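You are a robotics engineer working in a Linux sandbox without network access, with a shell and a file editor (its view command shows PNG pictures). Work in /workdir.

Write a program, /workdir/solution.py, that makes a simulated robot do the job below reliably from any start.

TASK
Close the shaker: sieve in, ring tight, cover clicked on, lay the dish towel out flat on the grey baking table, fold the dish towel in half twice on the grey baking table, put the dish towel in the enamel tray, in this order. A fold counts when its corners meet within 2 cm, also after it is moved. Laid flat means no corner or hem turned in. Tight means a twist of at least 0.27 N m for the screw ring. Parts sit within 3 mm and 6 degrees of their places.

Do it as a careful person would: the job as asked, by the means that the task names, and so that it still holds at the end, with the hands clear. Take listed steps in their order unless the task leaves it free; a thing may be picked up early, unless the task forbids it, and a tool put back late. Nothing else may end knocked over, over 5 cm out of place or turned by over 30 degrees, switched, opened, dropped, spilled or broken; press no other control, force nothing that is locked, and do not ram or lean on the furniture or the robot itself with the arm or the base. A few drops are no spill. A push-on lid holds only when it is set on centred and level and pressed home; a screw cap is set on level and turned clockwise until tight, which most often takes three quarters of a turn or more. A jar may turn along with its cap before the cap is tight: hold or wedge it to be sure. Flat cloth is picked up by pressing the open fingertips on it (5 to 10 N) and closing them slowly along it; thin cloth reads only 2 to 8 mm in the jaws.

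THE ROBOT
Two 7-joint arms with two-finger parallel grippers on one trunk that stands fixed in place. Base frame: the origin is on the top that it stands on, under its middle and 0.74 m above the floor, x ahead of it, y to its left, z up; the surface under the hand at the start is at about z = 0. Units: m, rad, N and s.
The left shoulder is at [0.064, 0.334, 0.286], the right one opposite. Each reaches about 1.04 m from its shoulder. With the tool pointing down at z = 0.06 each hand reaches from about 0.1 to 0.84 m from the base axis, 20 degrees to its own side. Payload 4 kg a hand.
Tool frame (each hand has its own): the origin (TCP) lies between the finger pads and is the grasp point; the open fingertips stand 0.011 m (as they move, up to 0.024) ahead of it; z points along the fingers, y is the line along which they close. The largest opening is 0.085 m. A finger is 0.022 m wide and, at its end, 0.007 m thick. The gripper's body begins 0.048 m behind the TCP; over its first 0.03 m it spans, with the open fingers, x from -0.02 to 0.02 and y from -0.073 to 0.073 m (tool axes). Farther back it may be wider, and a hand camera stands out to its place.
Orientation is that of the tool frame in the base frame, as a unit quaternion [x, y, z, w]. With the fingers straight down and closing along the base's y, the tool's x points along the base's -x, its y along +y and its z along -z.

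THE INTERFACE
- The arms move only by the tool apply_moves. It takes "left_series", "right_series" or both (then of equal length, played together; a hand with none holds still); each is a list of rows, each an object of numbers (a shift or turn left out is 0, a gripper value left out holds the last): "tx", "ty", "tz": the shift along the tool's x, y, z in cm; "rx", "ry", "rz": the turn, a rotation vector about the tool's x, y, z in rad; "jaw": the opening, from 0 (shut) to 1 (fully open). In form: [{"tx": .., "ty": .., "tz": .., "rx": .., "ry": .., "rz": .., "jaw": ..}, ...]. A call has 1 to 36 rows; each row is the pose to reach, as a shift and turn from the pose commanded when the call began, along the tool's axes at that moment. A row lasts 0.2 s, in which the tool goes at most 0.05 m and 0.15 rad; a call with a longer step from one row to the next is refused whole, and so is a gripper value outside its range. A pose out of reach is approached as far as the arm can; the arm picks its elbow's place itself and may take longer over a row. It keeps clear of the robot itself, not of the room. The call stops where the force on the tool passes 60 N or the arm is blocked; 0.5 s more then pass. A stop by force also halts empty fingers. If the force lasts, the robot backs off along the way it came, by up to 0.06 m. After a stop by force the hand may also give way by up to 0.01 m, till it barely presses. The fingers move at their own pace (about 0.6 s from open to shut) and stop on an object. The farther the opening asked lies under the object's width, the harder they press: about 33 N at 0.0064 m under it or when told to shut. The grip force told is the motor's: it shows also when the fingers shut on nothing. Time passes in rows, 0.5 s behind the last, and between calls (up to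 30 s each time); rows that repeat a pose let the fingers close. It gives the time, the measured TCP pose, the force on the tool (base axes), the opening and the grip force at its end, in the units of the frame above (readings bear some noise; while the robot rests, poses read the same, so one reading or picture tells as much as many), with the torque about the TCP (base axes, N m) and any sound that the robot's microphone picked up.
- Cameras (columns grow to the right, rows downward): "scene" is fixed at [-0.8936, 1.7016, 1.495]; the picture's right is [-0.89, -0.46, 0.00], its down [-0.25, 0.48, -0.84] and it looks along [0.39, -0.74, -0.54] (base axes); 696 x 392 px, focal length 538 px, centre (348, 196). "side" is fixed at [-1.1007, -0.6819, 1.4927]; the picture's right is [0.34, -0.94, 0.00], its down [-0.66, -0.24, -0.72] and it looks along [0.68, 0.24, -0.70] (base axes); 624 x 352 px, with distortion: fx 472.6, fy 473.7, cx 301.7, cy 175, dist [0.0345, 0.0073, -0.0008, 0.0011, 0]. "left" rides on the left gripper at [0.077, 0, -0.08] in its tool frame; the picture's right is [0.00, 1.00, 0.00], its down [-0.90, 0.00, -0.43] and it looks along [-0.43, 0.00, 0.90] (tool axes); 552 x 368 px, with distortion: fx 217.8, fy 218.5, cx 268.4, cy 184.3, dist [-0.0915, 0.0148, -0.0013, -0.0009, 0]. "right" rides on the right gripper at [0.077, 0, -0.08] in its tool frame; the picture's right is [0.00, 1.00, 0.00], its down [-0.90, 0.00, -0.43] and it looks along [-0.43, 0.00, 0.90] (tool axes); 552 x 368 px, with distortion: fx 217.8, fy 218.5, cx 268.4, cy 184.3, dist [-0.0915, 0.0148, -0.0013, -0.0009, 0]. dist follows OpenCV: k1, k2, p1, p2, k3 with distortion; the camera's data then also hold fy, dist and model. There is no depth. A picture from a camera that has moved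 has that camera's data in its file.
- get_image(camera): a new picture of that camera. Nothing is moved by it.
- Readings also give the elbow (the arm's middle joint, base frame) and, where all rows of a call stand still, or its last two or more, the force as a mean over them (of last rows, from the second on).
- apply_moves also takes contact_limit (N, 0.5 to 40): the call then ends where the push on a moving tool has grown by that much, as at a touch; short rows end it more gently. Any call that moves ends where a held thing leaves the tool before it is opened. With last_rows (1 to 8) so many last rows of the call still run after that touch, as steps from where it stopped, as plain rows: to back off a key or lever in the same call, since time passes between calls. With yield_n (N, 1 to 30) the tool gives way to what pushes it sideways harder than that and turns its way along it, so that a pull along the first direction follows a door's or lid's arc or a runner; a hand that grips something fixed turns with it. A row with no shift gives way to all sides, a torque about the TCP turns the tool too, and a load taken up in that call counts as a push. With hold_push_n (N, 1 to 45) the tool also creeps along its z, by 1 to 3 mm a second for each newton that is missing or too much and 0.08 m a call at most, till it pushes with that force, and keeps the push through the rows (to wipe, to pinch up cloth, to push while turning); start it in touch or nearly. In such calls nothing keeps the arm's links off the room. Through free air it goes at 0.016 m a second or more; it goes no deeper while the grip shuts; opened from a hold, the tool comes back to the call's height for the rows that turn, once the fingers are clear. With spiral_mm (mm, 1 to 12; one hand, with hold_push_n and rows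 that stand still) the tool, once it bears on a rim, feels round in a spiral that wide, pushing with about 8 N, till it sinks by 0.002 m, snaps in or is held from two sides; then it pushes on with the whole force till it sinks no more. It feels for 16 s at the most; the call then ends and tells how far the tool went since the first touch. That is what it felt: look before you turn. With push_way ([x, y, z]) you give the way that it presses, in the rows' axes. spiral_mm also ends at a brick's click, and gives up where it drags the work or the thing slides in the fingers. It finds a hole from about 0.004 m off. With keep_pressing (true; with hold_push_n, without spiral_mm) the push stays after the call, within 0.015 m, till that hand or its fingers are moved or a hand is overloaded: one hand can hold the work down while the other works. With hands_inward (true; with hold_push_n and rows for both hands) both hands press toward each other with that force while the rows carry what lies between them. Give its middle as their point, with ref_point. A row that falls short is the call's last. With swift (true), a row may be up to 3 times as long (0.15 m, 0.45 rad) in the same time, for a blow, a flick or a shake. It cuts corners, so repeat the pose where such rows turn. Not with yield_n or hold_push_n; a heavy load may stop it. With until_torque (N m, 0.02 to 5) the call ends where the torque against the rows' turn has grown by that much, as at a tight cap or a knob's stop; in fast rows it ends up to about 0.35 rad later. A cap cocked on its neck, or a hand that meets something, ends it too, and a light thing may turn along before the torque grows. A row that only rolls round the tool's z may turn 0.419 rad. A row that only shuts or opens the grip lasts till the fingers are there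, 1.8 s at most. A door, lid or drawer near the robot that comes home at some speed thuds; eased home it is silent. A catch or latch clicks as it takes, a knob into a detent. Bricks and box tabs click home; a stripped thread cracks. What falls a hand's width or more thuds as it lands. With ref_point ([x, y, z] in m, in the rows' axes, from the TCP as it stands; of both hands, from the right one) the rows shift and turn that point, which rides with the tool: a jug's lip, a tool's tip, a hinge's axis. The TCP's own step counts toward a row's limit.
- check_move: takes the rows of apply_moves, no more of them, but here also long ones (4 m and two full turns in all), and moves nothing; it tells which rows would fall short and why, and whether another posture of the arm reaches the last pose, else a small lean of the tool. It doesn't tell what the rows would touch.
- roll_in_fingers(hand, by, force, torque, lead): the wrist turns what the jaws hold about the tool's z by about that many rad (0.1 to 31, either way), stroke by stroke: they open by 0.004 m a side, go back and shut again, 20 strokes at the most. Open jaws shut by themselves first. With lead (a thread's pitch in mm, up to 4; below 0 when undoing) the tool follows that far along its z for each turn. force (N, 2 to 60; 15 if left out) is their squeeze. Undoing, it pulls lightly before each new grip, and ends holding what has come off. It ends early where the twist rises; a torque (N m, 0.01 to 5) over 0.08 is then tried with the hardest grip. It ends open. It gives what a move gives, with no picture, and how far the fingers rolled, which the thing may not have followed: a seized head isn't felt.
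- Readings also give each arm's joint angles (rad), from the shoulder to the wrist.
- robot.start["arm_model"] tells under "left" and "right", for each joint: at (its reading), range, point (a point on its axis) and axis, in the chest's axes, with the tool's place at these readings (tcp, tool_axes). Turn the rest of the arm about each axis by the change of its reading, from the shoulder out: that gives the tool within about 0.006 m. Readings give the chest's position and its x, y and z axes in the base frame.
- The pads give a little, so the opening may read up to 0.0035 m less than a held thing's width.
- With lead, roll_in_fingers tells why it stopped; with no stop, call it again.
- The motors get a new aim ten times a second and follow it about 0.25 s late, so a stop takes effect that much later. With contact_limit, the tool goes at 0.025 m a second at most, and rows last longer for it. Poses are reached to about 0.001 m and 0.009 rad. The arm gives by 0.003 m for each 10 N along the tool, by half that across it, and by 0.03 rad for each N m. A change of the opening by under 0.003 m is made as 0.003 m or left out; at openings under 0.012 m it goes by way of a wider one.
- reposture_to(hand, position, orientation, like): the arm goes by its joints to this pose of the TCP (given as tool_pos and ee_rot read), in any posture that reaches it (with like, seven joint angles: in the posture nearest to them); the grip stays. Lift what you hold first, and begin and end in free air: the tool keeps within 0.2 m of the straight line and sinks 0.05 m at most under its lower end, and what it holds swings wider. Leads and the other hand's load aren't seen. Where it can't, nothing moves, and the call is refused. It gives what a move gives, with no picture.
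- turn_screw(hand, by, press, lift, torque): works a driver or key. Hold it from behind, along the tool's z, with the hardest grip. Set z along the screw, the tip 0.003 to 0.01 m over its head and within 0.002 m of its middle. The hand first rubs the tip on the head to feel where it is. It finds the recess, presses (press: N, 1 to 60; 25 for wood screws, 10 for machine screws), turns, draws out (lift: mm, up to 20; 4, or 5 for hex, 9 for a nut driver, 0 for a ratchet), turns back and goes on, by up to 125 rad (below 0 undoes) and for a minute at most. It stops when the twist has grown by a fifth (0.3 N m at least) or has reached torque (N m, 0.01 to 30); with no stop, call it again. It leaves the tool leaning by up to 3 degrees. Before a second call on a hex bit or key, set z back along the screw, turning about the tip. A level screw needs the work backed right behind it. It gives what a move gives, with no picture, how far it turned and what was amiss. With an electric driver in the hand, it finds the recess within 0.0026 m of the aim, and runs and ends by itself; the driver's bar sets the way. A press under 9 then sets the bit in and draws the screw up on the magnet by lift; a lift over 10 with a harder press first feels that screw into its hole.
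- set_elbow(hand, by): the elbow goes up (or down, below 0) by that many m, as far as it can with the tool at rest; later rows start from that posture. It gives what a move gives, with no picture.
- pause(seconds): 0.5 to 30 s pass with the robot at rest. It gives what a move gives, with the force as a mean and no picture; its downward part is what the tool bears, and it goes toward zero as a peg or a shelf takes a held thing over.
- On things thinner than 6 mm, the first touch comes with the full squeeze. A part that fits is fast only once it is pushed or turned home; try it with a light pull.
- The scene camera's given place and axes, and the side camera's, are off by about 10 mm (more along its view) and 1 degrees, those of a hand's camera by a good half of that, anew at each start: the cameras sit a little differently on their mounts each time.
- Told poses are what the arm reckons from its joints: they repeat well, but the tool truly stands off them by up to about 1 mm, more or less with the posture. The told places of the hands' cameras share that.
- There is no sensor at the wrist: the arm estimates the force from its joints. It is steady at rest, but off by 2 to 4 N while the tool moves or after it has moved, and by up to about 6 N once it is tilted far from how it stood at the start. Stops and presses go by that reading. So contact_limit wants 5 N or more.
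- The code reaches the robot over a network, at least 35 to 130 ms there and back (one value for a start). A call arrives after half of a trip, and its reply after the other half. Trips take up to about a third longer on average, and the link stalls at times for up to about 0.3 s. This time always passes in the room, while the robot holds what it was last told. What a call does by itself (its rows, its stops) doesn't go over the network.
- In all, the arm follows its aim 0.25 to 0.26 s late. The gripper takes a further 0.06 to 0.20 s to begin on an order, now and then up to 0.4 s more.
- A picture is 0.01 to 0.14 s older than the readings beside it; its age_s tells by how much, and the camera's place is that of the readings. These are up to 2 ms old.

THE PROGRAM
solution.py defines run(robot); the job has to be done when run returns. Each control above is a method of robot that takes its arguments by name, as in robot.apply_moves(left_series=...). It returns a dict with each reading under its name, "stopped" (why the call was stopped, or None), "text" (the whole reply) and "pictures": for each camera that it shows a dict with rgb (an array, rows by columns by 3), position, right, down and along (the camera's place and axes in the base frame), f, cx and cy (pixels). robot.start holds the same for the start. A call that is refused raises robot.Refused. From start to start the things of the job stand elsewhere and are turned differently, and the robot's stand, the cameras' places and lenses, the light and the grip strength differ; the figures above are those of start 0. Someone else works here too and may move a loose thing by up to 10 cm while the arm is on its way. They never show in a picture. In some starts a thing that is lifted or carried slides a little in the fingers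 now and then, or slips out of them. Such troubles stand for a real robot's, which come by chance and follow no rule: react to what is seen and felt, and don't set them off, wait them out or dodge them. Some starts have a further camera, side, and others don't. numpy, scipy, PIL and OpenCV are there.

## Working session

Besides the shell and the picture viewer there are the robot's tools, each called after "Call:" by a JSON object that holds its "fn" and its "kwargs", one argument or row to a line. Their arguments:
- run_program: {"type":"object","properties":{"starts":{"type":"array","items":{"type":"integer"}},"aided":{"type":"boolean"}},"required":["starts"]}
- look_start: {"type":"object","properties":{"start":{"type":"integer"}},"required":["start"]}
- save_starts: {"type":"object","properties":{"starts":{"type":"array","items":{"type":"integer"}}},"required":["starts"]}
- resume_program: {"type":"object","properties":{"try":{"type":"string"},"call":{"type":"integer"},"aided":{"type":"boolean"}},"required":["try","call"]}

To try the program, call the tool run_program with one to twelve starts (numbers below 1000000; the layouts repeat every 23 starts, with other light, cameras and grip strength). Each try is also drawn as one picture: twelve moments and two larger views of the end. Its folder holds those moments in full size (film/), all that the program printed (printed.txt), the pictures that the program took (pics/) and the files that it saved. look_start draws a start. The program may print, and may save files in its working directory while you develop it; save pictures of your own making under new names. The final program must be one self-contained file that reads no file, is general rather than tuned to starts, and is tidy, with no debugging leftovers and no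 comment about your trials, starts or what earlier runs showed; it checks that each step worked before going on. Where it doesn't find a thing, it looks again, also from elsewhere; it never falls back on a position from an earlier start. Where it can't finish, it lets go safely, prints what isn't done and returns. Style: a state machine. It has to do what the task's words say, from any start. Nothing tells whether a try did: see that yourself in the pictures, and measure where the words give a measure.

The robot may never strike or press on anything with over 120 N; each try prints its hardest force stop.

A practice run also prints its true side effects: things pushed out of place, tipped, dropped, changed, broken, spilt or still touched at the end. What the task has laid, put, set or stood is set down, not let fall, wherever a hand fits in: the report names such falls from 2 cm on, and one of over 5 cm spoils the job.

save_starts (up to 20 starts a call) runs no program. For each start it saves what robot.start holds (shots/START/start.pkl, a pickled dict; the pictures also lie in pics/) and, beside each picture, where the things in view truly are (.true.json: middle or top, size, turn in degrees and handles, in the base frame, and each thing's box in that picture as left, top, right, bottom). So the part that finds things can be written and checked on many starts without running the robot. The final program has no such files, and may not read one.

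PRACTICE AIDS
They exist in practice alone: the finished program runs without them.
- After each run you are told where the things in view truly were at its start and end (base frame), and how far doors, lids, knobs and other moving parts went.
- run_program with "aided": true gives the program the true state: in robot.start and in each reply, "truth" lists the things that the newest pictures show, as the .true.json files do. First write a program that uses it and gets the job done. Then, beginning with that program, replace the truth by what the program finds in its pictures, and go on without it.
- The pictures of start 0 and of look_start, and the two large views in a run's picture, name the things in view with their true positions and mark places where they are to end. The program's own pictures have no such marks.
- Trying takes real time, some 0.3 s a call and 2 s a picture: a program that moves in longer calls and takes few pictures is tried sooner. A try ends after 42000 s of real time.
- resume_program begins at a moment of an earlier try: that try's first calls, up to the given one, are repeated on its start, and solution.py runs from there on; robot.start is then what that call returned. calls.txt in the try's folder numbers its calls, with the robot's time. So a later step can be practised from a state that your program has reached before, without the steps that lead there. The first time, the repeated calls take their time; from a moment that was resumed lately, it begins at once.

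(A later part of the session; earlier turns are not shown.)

```bash
cd /workdir; wc -l src/*.py; cat src/f_towel.py
```

```text
   279 src/a_base.py
   160 src/b_view.py
   189 src/c_parts.py
   443 src/d_shaker.py
   270 src/e_sight.py
   573 src/f_towel.py
   207 src/z_main.py
  2121 total


# ---------------------------------------------------------------- handling the towel

THINNEST = 0.0013               # jaws that read less have only nipped the hem
FOUR_LAYERS = 0.0026            # the least that they read with the towel doubled twice
BLUNTEST = 0.0095               # a corner that lacks more of a right angle is turned in


def touching(point, axes, width, clearance, out):
    """Where the TCP stands when the pads are just over a point near an edge of the cloth; `out` leads off the cloth.

    A pitched hand touches with one corner of each pad, which has to be on the cloth as well as the pad's middle.
    """
    raised = axes[:, 0] * np.clip(0.11 * axes[2, 0], -0.011, 0.011)
    share = np.clip(0.5 - 0.7 * unit(raised) @ out, 0, 1)
    return point + Z * clearance - axes[:, 2] * tip_ahead(width) + raised * (share, share, 1)


def holding(point, axes, width=None):
    """The pose in which the shut fingertips are at a point."""
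    return to(point - axes[:, 2] * tip_ahead(0), axes, width)


def leaning(way, angle):
    """The turn that leans a hand's wrist toward a level direction."""
    return turned(np.cross(Z, way) * angle)


def trailing(depth, run):
    """Steps (along, up) that lay hanging cloth down such that its hem is drawn along from the first touch."""
    lying = np.array([length for length in (1e-4, 0.012, 0.03, 0.06, 0.1, 0.15, 0.2) if length < 0.7 * depth])
    pull, hanging = 0.4 * lying, depth - lying
    drawn = (run - depth) * 0.8 * np.minimum(0.3 + lying / 0.02, 1)
    return [*zip(drawn + lying + pull * np.arcsinh(hanging / pull), np.hypot(hanging, pull) - pull), (run, 0.013)]


def outward(corners):
    """The ways in which the corners of a polygon point."""
    sides = unit(np.roll(corners, -1, axis=0) - corners)
    return unit(np.roll(sides, 1, axis=0) - sides)


def off_wall(position):
    """The nearest place in which a hand can turn freely."""
    return np.minimum(position, (0.6, 1, 1))


def off_shoulder(hand, point):
    """The turn that leans a hand far enough from its shoulder to reach down to a point close by it."""
    away = (point - SHOULDER[hand]) * [1, 1, 0]
    return leaning(unit(away), np.clip((0.29 - norm(away)) / 0.3, 0, 0.5))


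def yaw_of(axes):
    return heading(axes[:, 1]) - PI / 2


def wrist_roll(hand, position, yaw):
    """About how far the last joint of a hand that points down is from the middle of its range."""
    return wrapped(yaw - PI - heading(position - SHOULDER[hand]))


def pinch_axes(hand, point, way, turn=0.0):
    """A hand's axes for a pinch that closes along `way` as nearly as reach allows and can then make that turn."""
    offset, pitch = np.mgrid[-1.5:1.51:0.05, -0.6:0.61:0.025].reshape(2, -1)
    easy = heading(point - SHOULDER[hand]) + PI + 0.4 * SIDE[hand] - turn / 2
    yaw = easy + wrapped(heading(way) + PI / 2 + offset - easy, PI)
    wrist = norm((point - SHOULDER[hand])[:2] + 0.31 * (np.sin(pitch) * [np.cos(yaw), np.sin(yaw)]).T)
    centres, radii = hand_spheres(-Z * tip_ahead(0), np.eye(3), 0.04)
    wallward = -np.c_[np.cos(yaw) * np.cos(pitch), np.sin(yaw), np.cos(yaw) * np.sin(pitch)]
    body = point[0] + (wallward @ centres.T + radii - 0.07 * centres[:, 2])[:, -10:].max(axis=1)
    trouble = np.abs(wrist - np.clip(wrist, 0.275, 0.7)) + np.maximum(body + 0.016 - WALL_X, 0)
    best = np.argmin(offset ** 2 + pitch ** 2 + 100 * trouble)
    return down(yaw[best], pitch[best])


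def corner_keys(spots):
    """Given a point and the way out at a corner for each hand: key poses by the fingertips' inset and height."""
    axes = {h: pinch_axes(h, *spots[h]) for h in spots}

    def key(inset, height, lean=0.0, width=None):
        tilted = {h: leaning(out, lean) @ axes[h] for h, (_, out) in spots.items()}
        return {h: to(touching(point - out * inset, tilted[h], 0, height, out), tilted[h], width)
                for h, (point, out) in spots.items()}

    return key


class Towel:
    """What all work on the towel shares: looking at it, pinching it up and letting it go."""

    MIDDLE = vec(0.48, 0, 0)    # of the free part of the table in front of both arms
    SURVEY = {h: to((0.49, 0.18 * SIDE[h], 0.28), inward(h, 0), OPEN) for h in HANDS}
    ASIDE = {h: to((0.47, 0.45 * SIDE[h], 0.25), inward(h, 0.6), OPEN) for h in HANDS}

    def __init__(self, arms, eyes, board, red_things):
        self.arms, self.eyes, self.board = arms, eyes, board
        self.red_things = red_things    # outlines of what must not be taken for the towel

    def take_posture(self):
        self.arms.go({h: to(at_height(self.arms.place(h), 0.28), width=OPEN) for h in HANDS})
        for hand in sorted(HANDS, key=lambda h: SIDE[h] * self.arms.place(h)[1]):   # the one more in the way goes first
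            self.arms.reposture(hand, *self.SURVEY[hand][:2])

    def approach(self, key):
        """Move empty hands through free air; each wrist turns away from the wall, and the way that it can go."""
        arms, keys = self.arms, [{}, {}, {}]
        for hand, (goal, axes, width) in key.items():
            start, now = arms.place(hand), arms.axes(hand)
            turn = (wrist_roll(hand, goal, yaw_of(axes)) - wrist_roll(hand, start, yaw_of(now))
                    + heading(goal - SHOULDER[hand]) - heading(start - SHOULDER[hand]))
            if start[0] > 0.6:
                keys[0][hand] = to(off_wall(start))
            if abs(turn) > 2.8:
                keys[1][hand] = to(off_wall(at_height((start + goal) / 2, max(start[2], goal[2]))),
                                   down(yaw_of(now) + turn / 2), width)
            keys[2][hand] = to(off_wall(goal), axes, width)
        for part in keys + [key] * any(goal[0] > 0.6 for goal, _, _ in key.values()):
            if part:
                arms.leave(part)

    def outline(self, *hands, centre=MIDDLE, reach=(0.25, 0.38), height=0.002):
        outline = Outline(Plan([self.eyes.look(h) for h in hands], centre, reach, self.red_things, height))
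        draw(self.arms, outline)  # DEV
        return outline

    def survey(self, height=0.002):
        """Look down on the working area with both cameras; a flipped wrist or a drifted elbow is set right."""
        with contextlib.suppress(Failed):
            self.approach(self.SURVEY)
        for hand, (position, axes, _) in self.SURVEY.items():
            joints = self.arms.reading[hand + '_joint angles']
            if joints[5] < 0 or abs(joints[2]) > 1.1 or norm(self.arms.place(hand) - position) > 0.01:
                self.arms.reposture(hand, position, axes)
        return self.outline(*HANDS, height=height)

    def find(self):
        """Points of the towel, wherever it lies."""
        stations = [('right', (0.36, -0.22, 0.24), down(1.1 * PI)), *[(h, *self.SURVEY[h][:2]) for h in HANDS],
                    ('right', (0.42, -0.6, 0.28), down(0.8 * PI, 0.1)), ('left', (0.38, 0.3, 0.28), down(PI))]
        for hand, position, axes in stations:
            points = red_patch(self.eyes.look_from(hand, vec(*position), axes), self.red_things)
            if points is not None:
                return points
        raise Failed('the towel was not found')

    def clear(self, tip):
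        """Whether the fingers have room round a tip."""
        return self.board.beyond(tip.place)[0] > 0.04 and tip.place[0] < WALL_X - 0.03

    def tip(self, hand):
        """Where a shut hand's fingertips are."""
        return self.arms.place(hand) + self.arms.axes(hand)[:, 2] * tip_ahead(0)

    def holds(self, hand):
        return 0.0006 < self.arms.width(hand) < 0.02

    def check_hold(self, *hands):
        for hand in hands:
            if not self.holds(hand):
                raise Failed(f'the {hand} hand does not hold the towel')

    def pinch(self, spots, width, push=7, clearance=0.004, step=0.0):
        """Pinch the cloth up from the table; spots gives a point, the hand's axes and the way out for each hand.

        Where the outer finger stands beside the cloth, the hand tilts so that it is lower by `step`.
        """
        arms, widths = self.arms, [width] * 3 + list(np.arange(width - 0.01, 0.012, -0.01)) + [0]

        def tilted(hand, opening):
            _, axes, out = spots[hand]
            return leaning(out, math.asin(step / (max(opening, 0.016) + 0.004))) @ axes

        def pose(hand, opening):
            shift = (tilted(hand, width) - tilted(hand, opening))[:, 2] * 0.02
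            return goals[hand] + shift, tilted(hand, opening), opening

        goals = {h: touching(spots[h][0], tilted(h, width), width, clearance, spots[h][2]) for h in spots}
        self.approach({h: to(goals[h] + Z * 0.06, tilted(h, width), width) for h in spots})
        arms.leave({h: to(goals[h]) for h in spots})
        rows = {h + '_series': arms.series(h, [pose(h, w) for w in widths]) for h in spots}
        arms.call('apply_moves', **rows, hold_push_n=push)
        snap(self.eyes, 'shut', list(spots))  # DEV

    def release(self, *hands, width=0.04):
        """Open these hands where they are and lift them off the cloth."""
        self.arms.leave({**{h: to(width=width) for h in hands}, 'rows': 2})
        self.arms.leave({h: to(self.arms.place(h) + Z * 0.06) for h in hands})

    def check_layers(self, thinnest, thickest):
        """Let go again unless the jaws' openings show the right number of layers; thinnest is given for each hand."""
        for hand, least in thinnest.items():
            width = self.arms.width(hand)
            if not least < width < thickest:
                self.release(*thinnest, width=0.05)
                raise Failed(f'the {hand} fingers did not get the right layers ({1000 * width:.1f} mm)')

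    def let_go(self):
        """Lay down in the working area what the hands still hold, and open them."""
        arms, held = self.arms, [h for h in HANDS if self.holds(h)]
        arms.leave({h: to(at_height(arms.place(h), max(arms.place(h)[2], 0.09)), None, 0 if h in held else 0.04) for h in HANDS})
        if len(held) == 1:
            self.approach({OTHER[held[0]]: self.ASIDE[OTHER[held[0]]]})
            arms.travel(held[0], vec(0.47, 0.28 * SIDE[held[0]], 0.12), inward(held[0], 0))
        if held:
            shift = X * (0.47 - np.mean([arms.place(h)[0] for h in held]))
            arms.leave({h: to(at_height(arms.place(h) + shift, 0.09)) for h in held})
            arms.leave({h: to(at_height(arms.place(h), 0.04)) for h in held})
            self.release(*held)


class Spreading(Towel):
    """Untangles the towel and lays it out flat, with its long sides across in front of the robot."""

    NEAR, FAR = 0.28, 0.7       # between which the towel is laid
    last_held = ()              # where the fingers let it go; the same grip again would keep the same pleats

    def pinch_tips(self, tips, turns, inset=0.012, width=0.046):
        """Pinch up tips of the towel, such that the hands can make these turns afterwards."""
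        points = {h: tip.place - tip.out * inset for h, tip in tips.items()}
        self.pinch({h: (points[h], pinch_axes(h, points[h], tip.out, turns[h]), tip.out) for h, tip in tips.items()},
                   width, step=0.0012)
        self.arms.leave({h: to(self.arms.place(h) + Z * 0.025) for h in tips})

    def take(self, hand, tip):
        """Grip the towel at a tip, or farther in if the hand stays empty."""
        for inset, width in ((0.011, 0.042), (0.022, 0.07)):
            self.pinch_tips({hand: tip}, {hand: 0}, inset, width)
            if THINNEST < self.arms.width(hand) < 0.012:
                return
            self.release(hand)
        raise Failed('the towel could not be pinched up')

    def take_first(self):
        """Grip the towel by the tip that sticks out farthest; tells with which hand."""
        points = self.find()
        centre = np.median(points, axis=0)
        hand = 'left' if centre[1] > 0.05 else 'right'
        end = points[np.argmax(norm(points - centre) - 2 * np.maximum(0.2 - points[:, 0], 0))]
        axes = pinch_axes(hand, end, np.cross(Z, end - SHOULDER[hand]))
        self.approach({hand: holding(at_height(end, 0.13), axes, OPEN), OTHER[hand]: self.ASIDE[OTHER[hand]]})
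        outline = self.outline(hand, centre=end, reach=(0.2, 0.2))
        tips = [tip for tip in outline.tips() if norm(tip.place - end) < 0.07 and self.clear(tip)]
        if not tips:
            raise Failed('the towel shows no tip')
        tip = max(tips, key=lambda tip: norm(tip.place - centre) - 0.1 * tip.angle)
        say('first', hand, end, tip.place, tip.out, tip.angle)  # DEV
        self.take(hand, tip)
        return hand

    def drag(self, hand):
        """Let the towel hang from one hand and draw it out across the table; gives its outline."""
        arms, other = self.arms, OTHER[hand]

        def pose(y, z, pitch):
            return {hand: to((0.47, SIDE[hand] * y, z), inward(hand, pitch), 0)}

        self.approach({other: self.ASIDE[other]})
        arms.go({hand: to(off_wall(at_height(arms.place(hand), 0.15)), width=0)})
        self.approach(pose(0.1, 0.27, 0.2))
        arms.go(pose(0.05, 0.48, 1.1), pose(-0.2, 0.61, 1.42), pose(-0.28, 0.61, 1.42), soft=3)
        snap(self.eyes, 'hang', [other])  # DEV
        arms.go(pose(-0.17, 0.55, 1.35), pose(0.1, 0.29, 1.0), {**pose(0.34, 0.06, 0.6), other: self.SURVEY[other]},
                pose(0.4, 0.04, 0.6), soft=3)
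        self.check_hold(hand)
        return self.outline(other)

    def untangle(self, tips=()):
        """Hand over hand until two opposite corners are held, then lay the towel out by them."""
        arms, tip = self.arms, min(tips, key=lambda tip: tip.angle, default=None)
        if tip is None:
            hand = self.take_first()
        else:
            hand = 'left' if tip.place[1] > 0 else 'right'
            self.approach({OTHER[hand]: self.ASIDE[OTHER[hand]]})
            self.take(hand, tip)
        for least in (0.55, 0.44, 0.44, 0):
            tips, other = self.drag(hand).tips(), OTHER[hand]
            if not tips:
                raise Failed("the towel's tail is not in view")
            tail = max(tips, key=lambda tip: norm(tip.place - arms.place(hand)))
            length = norm((tail.place - arms.place(hand))[:2])
            say('tail', tail.place, tail.angle, 'length', length)  # DEV
            self.take(other, tail)
            if length > least:
                return self.lay_out({h: inward(h, 0) for h in HANDS}, 1, 0.28, 0.28)
            self.release(hand)
            hand = other

    def spread(self, ends, centre):
        """Lift the towel by the ends of a long hem and lay it out with the other side up."""
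        tips = dict(zip(HANDS, sorted(ends, key=lambda end: -end.place[1])))
        way = np.sign(np.cross(centre - tips['right'].place, tips['left'].place - tips['right'].place)[2])
< truncated lines 304-343 >
...ys({'left': (left, unit(left - right)), 'right': (right, unit(right - left))})
        pulls = np.clip(np.arange(-3, 8) / 5, 0, 1) * (0.0032 + 0.36 * abs(skew(corners)))
        self.approach(key(0.05, 0.05, width=0))
        arms.leave(key(0.05, 0.003))
        arms.call('apply_moves', hold_push_n=14, **{h + '_series': arms.series(h, [key(0.05 - pull, 0.003)[h] for pull in pulls]) for h in HANDS})
        arms.leave({h: to(arms.place(h) + Z * 0.05) for h in HANDS})

    def size_up(self, spots):
        """Look at corners from over the towel and from straight above: a tip that stands up shifts between the views."""
        key, sights = corner_keys(spots), {h: [] for h in spots}
        for move, inset in ((self.approach, 0.125), (self.arms.leave, 0.008)):
            move(key(inset, 0.04, width=0.06))
            for hand, (corner, out) in spots.items():
                view = self.eyes.look(hand)
                reach, blunt = nose(*cloth_near(view, corner, out, self.red_things))
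                sights[hand].append((reach, blunt, (corner + out * reach - view.place) @ out / view.place[2]))
        found = {}
        for hand, (corner, out) in spots.items():
            (reach, own_reach), (_, blunt), slants = np.transpose(sights[hand])
            height = (reach - own_reach) / (slants[0] - slants[1])
            found[hand] = Corner(corner + out * own_reach, height, blunt, max(blunt, -own_reach - 0.004))
            say('CORNER', hand, mm(corner[:2]), 'reach', mm([reach, own_reach]), 'lack', round(blunt * 1000, 1), 'height', mm(height), 'true', nearest_corner(self.arms, corner, out))  # DEV
        return found

    def bend_back(self, corners, outs):
        """Grip standing tips clear of the table and bend them the other way by peeling them back.

        A tip that is gripped double would be creased anew, and is let go instead.
        """
        arms, slight = self.arms, {h: corner.blunt < BLUNTEST for h, corner in corners.items()}
        spots = {h: (c.tip - outs[h] * np.clip(c.height, 0.004, 0.005 if slight[h] else 0.02), outs[h]) for h, c in corners.items()}
        key = corner_keys(spots)
        arms.leave(key(0, 0.003, width=0.055))
        arms.leave({**key(0, 0.003, width=0), 'rows': 3})
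        held = [h for h in spots if self.holds(h) and arms.width(h) < (0.00155 if slight[h] else 0.00175)]
        say('BEND', {h: arms.width(h) for h in spots})  # DEV
        if held:
            key = corner_keys({h: spots[h] for h in held})
            with contextlib.suppress(Parted):
                arms.go(key(0.005, 0.02), key(0.04, 0.04, 0.15), key(0.075, 0.02, 0.3), key(0.08, 0.005, 0.3), {'rows': 2},
                        key(0.05, 0.035), key(0.004, 0.014), step=0.02)
        self.release(*spots, width=0.035)

    def wipe(self, hand, spot, missing):
        """Wipe a corner outward, which opens it if it lies turned over on top, and press it down."""
        key, start = corner_keys({hand: spot}), 0.045 + 2 * min(missing, 0.06)
        say('WIPE', hand)  # DEV
        self.approach(key(start, 0.05, width=0))
        for step in (key(start, 0.0045), {**key(0.008, 0.004), 'rows': 6}, {**key(0.008, -0.001), 'rows': 2}, key(0.008, 0.05)):
            self.arms.leave(step)

    def smooth(self, spots, missing, tallest, most):
        """Work on two corners, one for each hand, while they stand too tall or lack more than `most`, and get better."""
        seen, flaw, wiped = {}, dict.fromkeys(spots, 1.0), set()
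        to_wipe = {h: missing[h] for h in spots if missing[h] > 0.025}
        while spots:
            for hand, lack in to_wipe.items():
                self.wipe(hand, spots[hand], lack)
                wiped.add(hand)
            seen.update(self.size_up(spots))
            flawed = {h: seen[h] for h in spots if seen[h].lack > most or seen[h].height > tallest[h]}
            before, flaw = flaw, {h: c.lack + c.height for h, c in flawed.items()}
            to_bend = {h: c for h, c in flawed.items()
                       if c.lack < 0.03 and (c.blunt > most or c.height > 0.005) and flaw[h] < before[h] - 0.003}
            to_wipe = {h: c.lack for h, c in flawed.items()
                       if h not in {*to_bend, *wiped} and c.lack > most and (c.blunt < most or c.height > 0.004)}
            if to_bend:
                self.bend_back(to_bend, {h: spots[h][1] for h in to_bend})
            spots = {h: spots[h] for h in {**to_bend, **to_wipe}}
        return seen


class Folding(Towel):
    """Folds the towel by lifting it along a middle line and laying it down again, and draws it into the tray."""

    OVER_TRAY = [to(position, down(yaw * PI), OPEN)
                 for position, yaw in (((0.2, -0.63, 0.31), 0.8), ((0.36, -0.6, 0.33), 1), ((0.2, -0.74, 0.3), 0.6))]
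    pale = None                 # whether the hems that end up on top show a pale stripe

    def grip_line(self, ends, insets, axes, width, clearance, thinnest):
        """Pinch the towel up across a line, near both its ends; the right hand's jaws have to read more than `thinnest`."""
        arms, outs = self.arms, {h: unit(ends[h] - ends[OTHER[h]]) for h in HANDS}
        spots = {h: (ends[h] - outs[h] * inset, axes[h], outs[h]) for h, inset in zip(HANDS, insets)}
        say('LINE', mm(ends['left']), mm(ends['right']))  # DEV
        self.pinch(spots, width, 10, clearance)
        clear_of_cloth = {h: to(arms.place(h) + Z * 0.0065) for h in HANDS}
        with contextlib.suppress(Parted):
            arms.go(clear_of_cloth)     # this mostly takes the push off
        arms.leave(clear_of_cloth, {'rows': 1}, {**{h: to(width=0) for h in HANDS}, 'rows': 4})
        snap(self.eyes, 'closed')  # DEV
        again = {h: spots[h] for h in HANDS if arms.width(h) < THINNEST}
        if again:
            say('AGAIN', list(again))  # DEV
            self.release(*again)
            self.pinch(again, 0.04, 10, clearance)
        self.check_layers({'left': THINNEST, 'right': thinnest}, 0.009)

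    def centred(self, ends, axes, width):
        """The ends of the upper layer's middle line, from close by.

        At the crease it lies halfway between the edges. At the hems, where the lower layer may stick out, a stripe shows it.
        """
        along = unit(ends['left'] - ends['right'])
        across = np.cross(Z, along)
        self.approach({h: to(ends[h] - along * SIDE[h] * 0.017 + Z * 0.09, axes, width) for h in HANDS})
        (middle, stripe), (other_middle, other_stripe) = (
            Plan([self.eyes.look(h)], ends[h], (0.22, 0.1), self.red_things, 0.004).section(ends[h], across, -along * SIDE[h]) for h in HANDS)
        say('CENTRED', mm(list(ends.values())), np.round(vec(middle, stripe, other_middle, other_stripe) * 1000, 1))  # DEV
        return {'left': ends['left'] + across * middle, 'right': ends['right'] + across * (other_stripe + middle - stripe)}

    def fold(self, axes, depth, drag, end, turn, way, leans, lowest):
        """Lift the gripped line, turn it, and lay the towel down along `way`, dragging it, till the line is at `end`."""
        arms, run = self.arms, depth + drag
        held = {h: self.tip(h) for h in HANDS}
        middle, start = sum(held.values()) / 2, end - way * run

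        def both(place, z, share, turn=turn):
            spin = turned(Z * turn)
            return {h: holding(at_height(place + spin @ (held[h] - middle), z), leaning(way, lean * share) @ spin @ axes[h], 0)
                    for h, lean in zip(HANDS, leans)}

        shares = np.linspace(0, 1, 2 + int(abs(turn) / 0.4))
        arms.go(both(middle, depth * 0.8, 0, 0),
                *[both(middle + (start - middle) * u, depth + 0.028, 0.2 * u, turn * u) for u in shares], soft=3)
        self.check_hold(*HANDS)
        snap(self.eyes, 'apex', ['right'])  # DEV
        steps = trailing(depth, run - 0.015) + [(run, lowest)]
        arms.go(*[both(start + way * along, up, np.interp(along / (run - 0.015), (0.3, 1), (0.2, 1))) for along, up in steps], soft=3)
        self.check_hold(*HANDS)
        snap(self.eyes, 'landed', ['right'])  # DEV

    def slip_off(self, way, *hands):
        """Open hands that have laid a crease down along `way`, and draw them back from it."""
        self.arms.leave({**{h: holding(at_height(self.tip(h), 0.018), self.arms.axes(h), 0.025) for h in hands}, 'rows': 2})
        self.arms.leave({h: holding(self.tip(h) + way * 0.035 + Z * 0.057, leaning(way, -0.3) @ self.arms.axes(h)) for h in hands})

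    def draw_taut(self, way, inset=0.115, pull=0.03, push=6):
        """The left fingers press on the hems while the right hand, which holds the crease, takes the slack out of all layers."""
        arms, axes = self.arms, down(heading(way) - PI / 2)
        spot = self.tip('right') - way * inset + axes[:, 0] * 0.005
        self.slip_off(way, 'left')
        self.approach({'left': holding(at_height(spot, 0.05), axes, 0)})
        arms.leave({'left': holding(at_height(spot, 0.007), axes)})
        arms.call('apply_moves', left_series=[{}] * 4, hold_push_n=push, keep_pressing=True)
        snap(self.eyes, 'pressed', ['left'])  # DEV
        with contextlib.suppress(Parted):
            arms.move('right', to(arms.place('right') + way * pull), step=0.005)
        snap(self.eyes, 'taut', ['left'])  # DEV
        self.slip_off(way, 'right')
        arms.leave({'left': to(arms.place('left') + Z * 0.05)})

    def first_fold(self, outline, corners):
        """The short hems come together; the crease ends up on the left.

        The halves hang askew, one way or the other by which side is up; jaws that close aslant make up for it.
        """
        landing = Y * 0.0025    # the lower half loses twice as much as it is laid down
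        ends = {'left': outline.middle(*corners[:2]) - landing, 'right': outline.middle(*corners[2:]) - landing}
        back, far = unit(ends['right'] - ends['left']), ends['left'][0]
        off_the_wall = {'left': np.interp(far, (0.675, 0.7), (0.425, 0.6)), 'right': np.interp(far, (0.675, 0.7), (0.275, 0.55))}
        self.pale = outline.pale_hems(corners)
        aslant = turned(Z * (0.2 if self.pale[0] == self.pale[1] else -0.2))
        say('PALE', self.pale)  # DEV
        axes = {h: leaning(back, off_the_wall[h]) @ down(heading(back)) for h in HANDS}
        self.grip_line(ends, (0.017, 0.017), {h: aslant @ axes[h] for h in HANDS}, 0.046, 0.003, THINNEST)
        self.fold(axes, LONG / 2 - 0.012, 0.1, vec(0.46, 0.13, 0), -heading(-back), Y, (0.6, 0.6), 0.013)
        self.slip_off(Y, *HANDS)

    def second_fold(self, outline, corners):
        """The long hems come together; the new crease ends up on the right."""
        ends = dict(zip(HANDS, sorted((outline.middle(*corners[:2]), outline.middle(*corners[2:])), key=lambda end: -end[1])))
        yaw, way = heading(ends['left'] - ends['right']), unit(vec(0.1, -1, 0))
        ends = self.centred(ends, down(yaw), 0.052)
        axes = dict.fromkeys(HANDS, down(yaw))
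        self.grip_line(ends, (0.017, 0.025), axes, 0.052, 0.006, FOUR_LAYERS)
        self.fold(axes, SHORT / 2 - 0.015, 0.13, vec(0.44, -0.09, 0), wrapped(heading(way) - PI / 2 - yaw), way, (0.7, 0.9), 0.009)
        self.draw_taut(way)

    def corner_gap(self, hand, corners, index):
        """How far apart the towel's own corners lie at this corner of the twice folded towel, as seen from close above."""
        corner, out, sides = corners[index], outward(corners)[index], corners[[index - 1, (index + 1) % 4]] - corners[index]
        ways, axes = unit(sides[np.argsort(norm(sides))]), off_shoulder(hand, corner - out * 0.077) @ down(heading(out) + PI)
        before = to(self.arms.place(hand), self.arms.axes(hand))
        self.approach({hand: to(corner + Z * 0.144 - axes @ (0.077, 0, -0.08), axes, OPEN)})
        view = self.eyes.look(hand)
        self.approach({hand: before})
        tips = np.array([top_corner(view, corner + (ways.sum(axis=0) + Z) * 0.008, ways, self.pale),
                         *outer_corners(view, corner + Z * 0.004, out, self.red_things)])[:, :2]
        say('STAGGER', hand, mm(norm(tips[:, None] - tips).max()), mm(tips), mm(corner), np.round(ways, 3).tolist())  # DEV
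        return norm(tips[:, None] - tips).max()

    def find_tray(self):
        views = []
        for station in self.OVER_TRAY:
            self.approach({**self.SURVEY, 'right': station})
            views.append(self.eyes.look('right'))
            try:
                return Tray(views)
            except Failed:
                pass
        raise Failed('the tray was not found')

    @staticmethod
    def tow_path(tip, back, tray):
        """The way for the towing fingers, from a curve for the point 0.2 m behind them that the towel turns about."""
        trail = tray.axes @ turned(Z * np.interp(heading(tray.axes[:, 0]), (-0.2, 0), (0.76, 0.65)))[:, 0]
        first, last = tip + back * 0.225, tray.centre - tray.axes @ (0.089, 0.056, 0) + trail * 0.2
        knots = np.array([first, (0.44, -0.33, 0), last + trail * 0.16, last])
        curve = CubicHermiteSpline((0, 1), knots[::3], 3 * np.diff(knots, axis=0)[::2])
        shares = np.linspace(0.12, 1, 10)
        return curve(shares) + 0.2 * unit(curve(shares, 1)), unit(curve(shares, 1))

    def put_away(self, corners, tray):
        """Grip all layers at the corner where the creases meet, and tow the towel over the table into the tray."""
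        arms, index = self.arms, np.argmin(corners @ (1, 1, 0))
        tip, out = corners[index], outward(corners)[index]
        axes = pinch_axes('right', tip, out, 0.3)
        self.pinch({'right': (tip - out * 0.0255, axes, out)}, 0.065, 8, 0.008, step=0.0048)
        self.check_layers({'right': FOUR_LAYERS + 0.0005}, 0.018)
        keys = [holding(at_height(tip - out * 0.01, 0.021), axes, 0)]
        points, ways = self.tow_path(tip, unit(corners[index - 2] - tip), tray)
        for point, way in zip(points, ways):
            height = min(np.interp(tray.beyond(point), (0.03, 0.16), (0.09, 0.022)), 0.04 + 0.7 * norm(point - points[-1]))
            spin = turned(Z * (heading(way) - heading(out)))
            keys.append(holding(at_height(point, height), off_shoulder('right', point) @ spin @ axes))
        arms.move('right', *keys, to(keys[-1][0] - Z * 0.024), soft=3)
        self.check_hold('right')
        snap(self.eyes, 'towed', ['right'])  # DEV
        self.release('right', width=0.03)

    def see_in_tray(self, tray):
        """The towel's outline in the tray, and whether all of it lies inside the rim."""
        self.approach({'right': self.OVER_TRAY[0]})
        view = self.eyes.look('right')
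        with contextlib.suppress(Failed):
            tray = Tray([view])
        over_rim, lying = (Outline(Plan([view], tray.centre, (0.26, 0.26), height=height)) for height in (Tray.RIM, 0.012))
        draw(self.arms, lying)  # DEV
        say('INSIDE', tray.beyond(over_rim.points).max())  # DEV
        return lying, tray.beyond(over_rim.points).max() < 0.012
```

```bash
cd /workdir; diff /tmp/src_113/f_towel.py src/f_towel.py; ls runs | grep -E '^(113|119)_'
```

```text
17c17
<     return at_height(point, clearance) - axes[:, 2] * tip_ahead(width) + raised * (share, share, 1)
---
>     return point + Z * clearance - axes[:, 2] * tip_ahead(width) + raised * (share, share, 1)
48a49,54
> def off_shoulder(hand, point):
>     """The turn that leans a hand far enough from its shoulder to reach down to a point close by it."""
>     away = (point - SHOULDER[hand]) * [1, 1, 0]
>     return leaning(unit(away), np.clip((0.29 - norm(away)) / 0.3, 0, 0.5))
> 
> 
145a152,155
>     def tip(self, hand):
>         """Where a shut hand's fingertips are."""
>         return self.arms.place(hand) + self.arms.axes(hand)[:, 2] * tip_ahead(0)
> 
154c164
<     def pinch(self, spots, width, push=7, clearance=0.004, step=0.0, until=0.0):
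---
>     def pinch(self, spots, width, push=7, clearance=0.004, step=0.0):
159c169
<         arms, widths = self.arms, [width] * 3 + list(np.arange(width - 0.01, max(until + 0.004, 0.012), -0.01)) + [until]
---
>         arms, widths = self.arms, [width] * 3 + list(np.arange(width - 0.01, 0.012, -0.01)) + [0]
206a217
>     last_held = ()              # where the fingers let it go; the same grip again would keep the same pleats
249,250c260,262
<         arms.go({hand: to(off_wall(at_height(arms.place(hand), 0.15)))}, pose(0.05, 0.48, 1.1), pose(-0.2, 0.61, 1.42),
<                 pose(-0.28, 0.61, 1.42), soft=3)
---
>         arms.go({hand: to(off_wall(at_height(arms.place(hand), 0.15)), width=0)})
>         self.approach(pose(0.1, 0.27, 0.2))
>         arms.go(pose(0.05, 0.48, 1.1), pose(-0.2, 0.61, 1.42), pose(-0.28, 0.61, 1.42), soft=3)
304c316
<         half = np.subtract(*[arms.place(h) + arms.axes(h)[:, 2] * tip_ahead(0) for h in HANDS])[1] / 2 - 0.003
---
>         half = (self.tip('left') - self.tip('right'))[1] / 2 - 0.003
308a321
>         self.last_held = [self.tip(h) for h in HANDS]
397a411
>     pale = None                 # whether the hems that end up on top show a pale stripe
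399,403c413,414
<     def grip_line(self, ends, insets, axes, width, clearance, thinnest, until=0.0):
<         """Pinch the towel up across a line, near both its ends; the jaws are pressed down `until` that opening.
< 
<         The right hand's jaws have to read more than `thinnest`.
<         """
---
>     def grip_line(self, ends, insets, axes, width, clearance, thinnest):
>         """Pinch the towel up across a line, near both its ends; the right hand's jaws have to read more than `thinnest`."""
407c418
<         self.pinch(spots, width, 10, clearance, until=until)
---
>         self.pinch(spots, width, 10, clearance)
436c447
<         held = {h: arms.place(h) + arms.axes(h)[:, 2] * tip_ahead(0) for h in HANDS}
---
>         held = {h: self.tip(h) for h in HANDS}
439,442c450,453
<         def both(place, z, share, turn=turn, width=0, back=0.0):
<             spin, tilts = turned(Z * turn), {h: leaning(way, lean * share) for h, lean in zip(HANDS, leans)}
<             return {h: holding(at_height(place + spin @ (point - middle), z) + tilts[h][:, 2] * back, tilts[h] @ spin @ axes[h], width)
<                     for h, point in held.items()}
---
>         def both(place, z, share, turn=turn):
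>             spin = turned(Z * turn)
>             return {h: holding(at_height(place + spin @ (held[h] - middle), z), leaning(way, lean * share) @ spin @ axes[h], 0)
>                     for h, lean in zip(HANDS, leans)}
453,454c464,483
<         arms.leave({**both(end, 0.018, 1, width=0.025), 'rows': 2})
<         arms.leave(both(end + way * 0.01, 0.02, 0.6, width=None, back=0.06))
---
> 
>     def slip_off(self, way, *hands):
>         """Open hands that have laid a crease down along `way`, and draw them back from it."""
>         self.arms.leave({**{h: holding(at_height(self.tip(h), 0.018), self.arms.axes(h), 0.025) for h in hands}, 'rows': 2})
>         self.arms.leave({h: holding(self.tip(h) + way * 0.035 + Z * 0.057, leaning(way, -0.3) @ self.arms.axes(h)) for h in hands})
> 
>     def draw_taut(self, way, inset=0.115, pull=0.03, push=6):
>         """The left fingers press on the hems while the right hand, which holds the crease, takes the slack out of all layers."""
>         arms, axes = self.arms, down(heading(way) - PI / 2)
>         spot = self.tip('right') - way * inset + axes[:, 0] * 0.005
>         self.slip_off(way, 'left')
>         self.approach({'left': holding(at_height(spot, 0.05), axes, 0)})
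>         arms.leave({'left': holding(at_height(spot, 0.007), axes)})
>         arms.call('apply_moves', left_series=[{}] * 4, hold_push_n=push, keep_pressing=True)
>         snap(self.eyes, 'pressed', ['left'])  # DEV
>         with contextlib.suppress(Parted):
>             arms.move('right', to(arms.place('right') + way * pull), step=0.005)
>         snap(self.eyes, 'taut', ['left'])  # DEV
>         self.slip_off(way, 'right')
>         arms.leave({'left': to(arms.place('left') + Z * 0.05)})
461c490,491
<         ends = {'left': outline.middle(*corners[:2]), 'right': outline.middle(*corners[2:])}
---
>         landing = Y * 0.0025    # the lower half loses twice as much as it is laid down
>         ends = {'left': outline.middle(*corners[:2]) - landing, 'right': outline.middle(*corners[2:]) - landing}
464,465c494,496
<         aslant = turned(Z * -0.2 * outline.face(corners))
<         say('FACE', outline.face(corners))  # DEV
---
>         self.pale = outline.pale_hems(corners)
>         aslant = turned(Z * (0.2 if self.pale[0] == self.pale[1] else -0.2))
>         say('PALE', self.pale)  # DEV
468a500
>         self.slip_off(Y, *HANDS)
470,474c502,503
<     def second_fold(self, outline, corners, firmly):
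<         """The long hems come together; the new crease ends up on the right.
< 
<         The layers nest best if the jaws shut the last bit in the air; pressed down to the end, they grip more surely.
<         """
---
>     def second_fold(self, outline, corners):
>         """The long hems come together; the new crease ends up on the right."""
479c508
<         self.grip_line(ends, (0.017, 0.025), axes, 0.052, 0.006, FOUR_LAYERS, until=0 if firmly else 0.013)
---
>         self.grip_line(ends, (0.017, 0.025), axes, 0.052, 0.006, FOUR_LAYERS)
480a510
>         self.draw_taut(way)
482,490c512,523
<     def corner_gap(self, corners):
<         """How far apart the towel's own corners lie on the twice folded towel, as seen from close above."""
<         index = np.argmax(corners @ (1, 1, 0))
<         corner, out, axes = corners[index] + Z * 0.004, outward(corners)[index], inward('left', 0)
<         self.approach({'left': to(corner + Z * 0.06 - axes[:, 0] * 0.077, axes, OPEN)})
<         gap = stagger(*cloth_near(self.eyes.look('left'), corner, out, self.red_things))
<         say('STAGGER', mm(gap), mm(corner), out)  # DEV
<         self.approach(self.SURVEY)
<         return gap
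---
>     def corner_gap(self, hand, corners, index):
>         """How far apart the towel's own corners lie at this corner of the twice folded towel, as seen from close above."""
>         corner, out, sides = corners[index], outward(corners)[index], corners[[index - 1, (index + 1) % 4]] - corners[index]
>         ways, axes = unit(sides[np.argsort(norm(sides))]), off_shoulder(hand, corner - out * 0.077) @ down(heading(out) + PI)
>         before = to(self.arms.place(hand), self.arms.axes(hand))
>         self.approach({hand: to(corner + Z * 0.144 - axes @ (0.077, 0, -0.08), axes, OPEN)})
>         view = self.eyes.look(hand)
>         self.approach({hand: before})
>         tips = np.array([top_corner(view, corner + (ways.sum(axis=0) + Z) * 0.008, ways, self.pale),
>                          *outer_corners(view, corner + Z * 0.004, out, self.red_things)])[:, :2]
>         say('STAGGER', hand, mm(norm(tips[:, None] - tips).max()), mm(tips), mm(corner), np.round(ways, 3).tolist())  # DEV
>         return norm(tips[:, None] - tips).max()
523,524d555
<             aside = (point - SHOULDER['right']) * [1, 1, 0]
<             lean = leaning(unit(aside), np.clip((0.29 - norm(aside)) / 0.3, 0, 0.5))
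526c557,558
<             keys.append(holding(at_height(point, height), lean @ turned(Z * (heading(way) - heading(out))) @ axes))
---
>             spin = turned(Z * (heading(way) - heading(out)))
>             keys.append(holding(at_height(point, height), off_shoulder('right', point) @ spin @ axes))
532,533c564,565
<     def lies_in(self, tray):
<         """Whether no part of the towel hangs over the tray's rim."""
---
>     def see_in_tray(self, tray):
>         """The towel's outline in the tray, and whether all of it lies inside the rim."""
536,539c568,573
<         outline = Outline(Plan([view], tray.centre, (0.26, 0.26), height=Tray.RIM))
<         draw(self.arms, outline)  # DEV
<         say('INSIDE', Tray([view]).beyond(outline.points).max(), outline.rectangle(LONG / 2, SHORT / 2, 0.03) is not None)  # DEV
<         return Tray([view]).beyond(outline.points).max() < 0.012
---
>         with contextlib.suppress(Failed):
>             tray = Tray([view])
>         over_rim, lying = (Outline(Plan([view], tray.centre, (0.26, 0.26), height=height)) for height in (Tray.RIM, 0.012))
>         draw(self.arms, lying)  # DEV
>         say('INSIDE', tray.beyond(over_rim.points).max())  # DEV
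>         return lying, tray.beyond(over_rim.points).max() < 0.012
113_start200
113_start201
113_start202
113_start204
113_start205
113_start206
113_start207
113_start208
113_start209
113_start210
113_start307
113_start309
119_start200
119_start201
119_start202
119_start203
119_start204
119_start205
119_start206
119_start207
119_start208
119_start209
119_start210
119_start211
```

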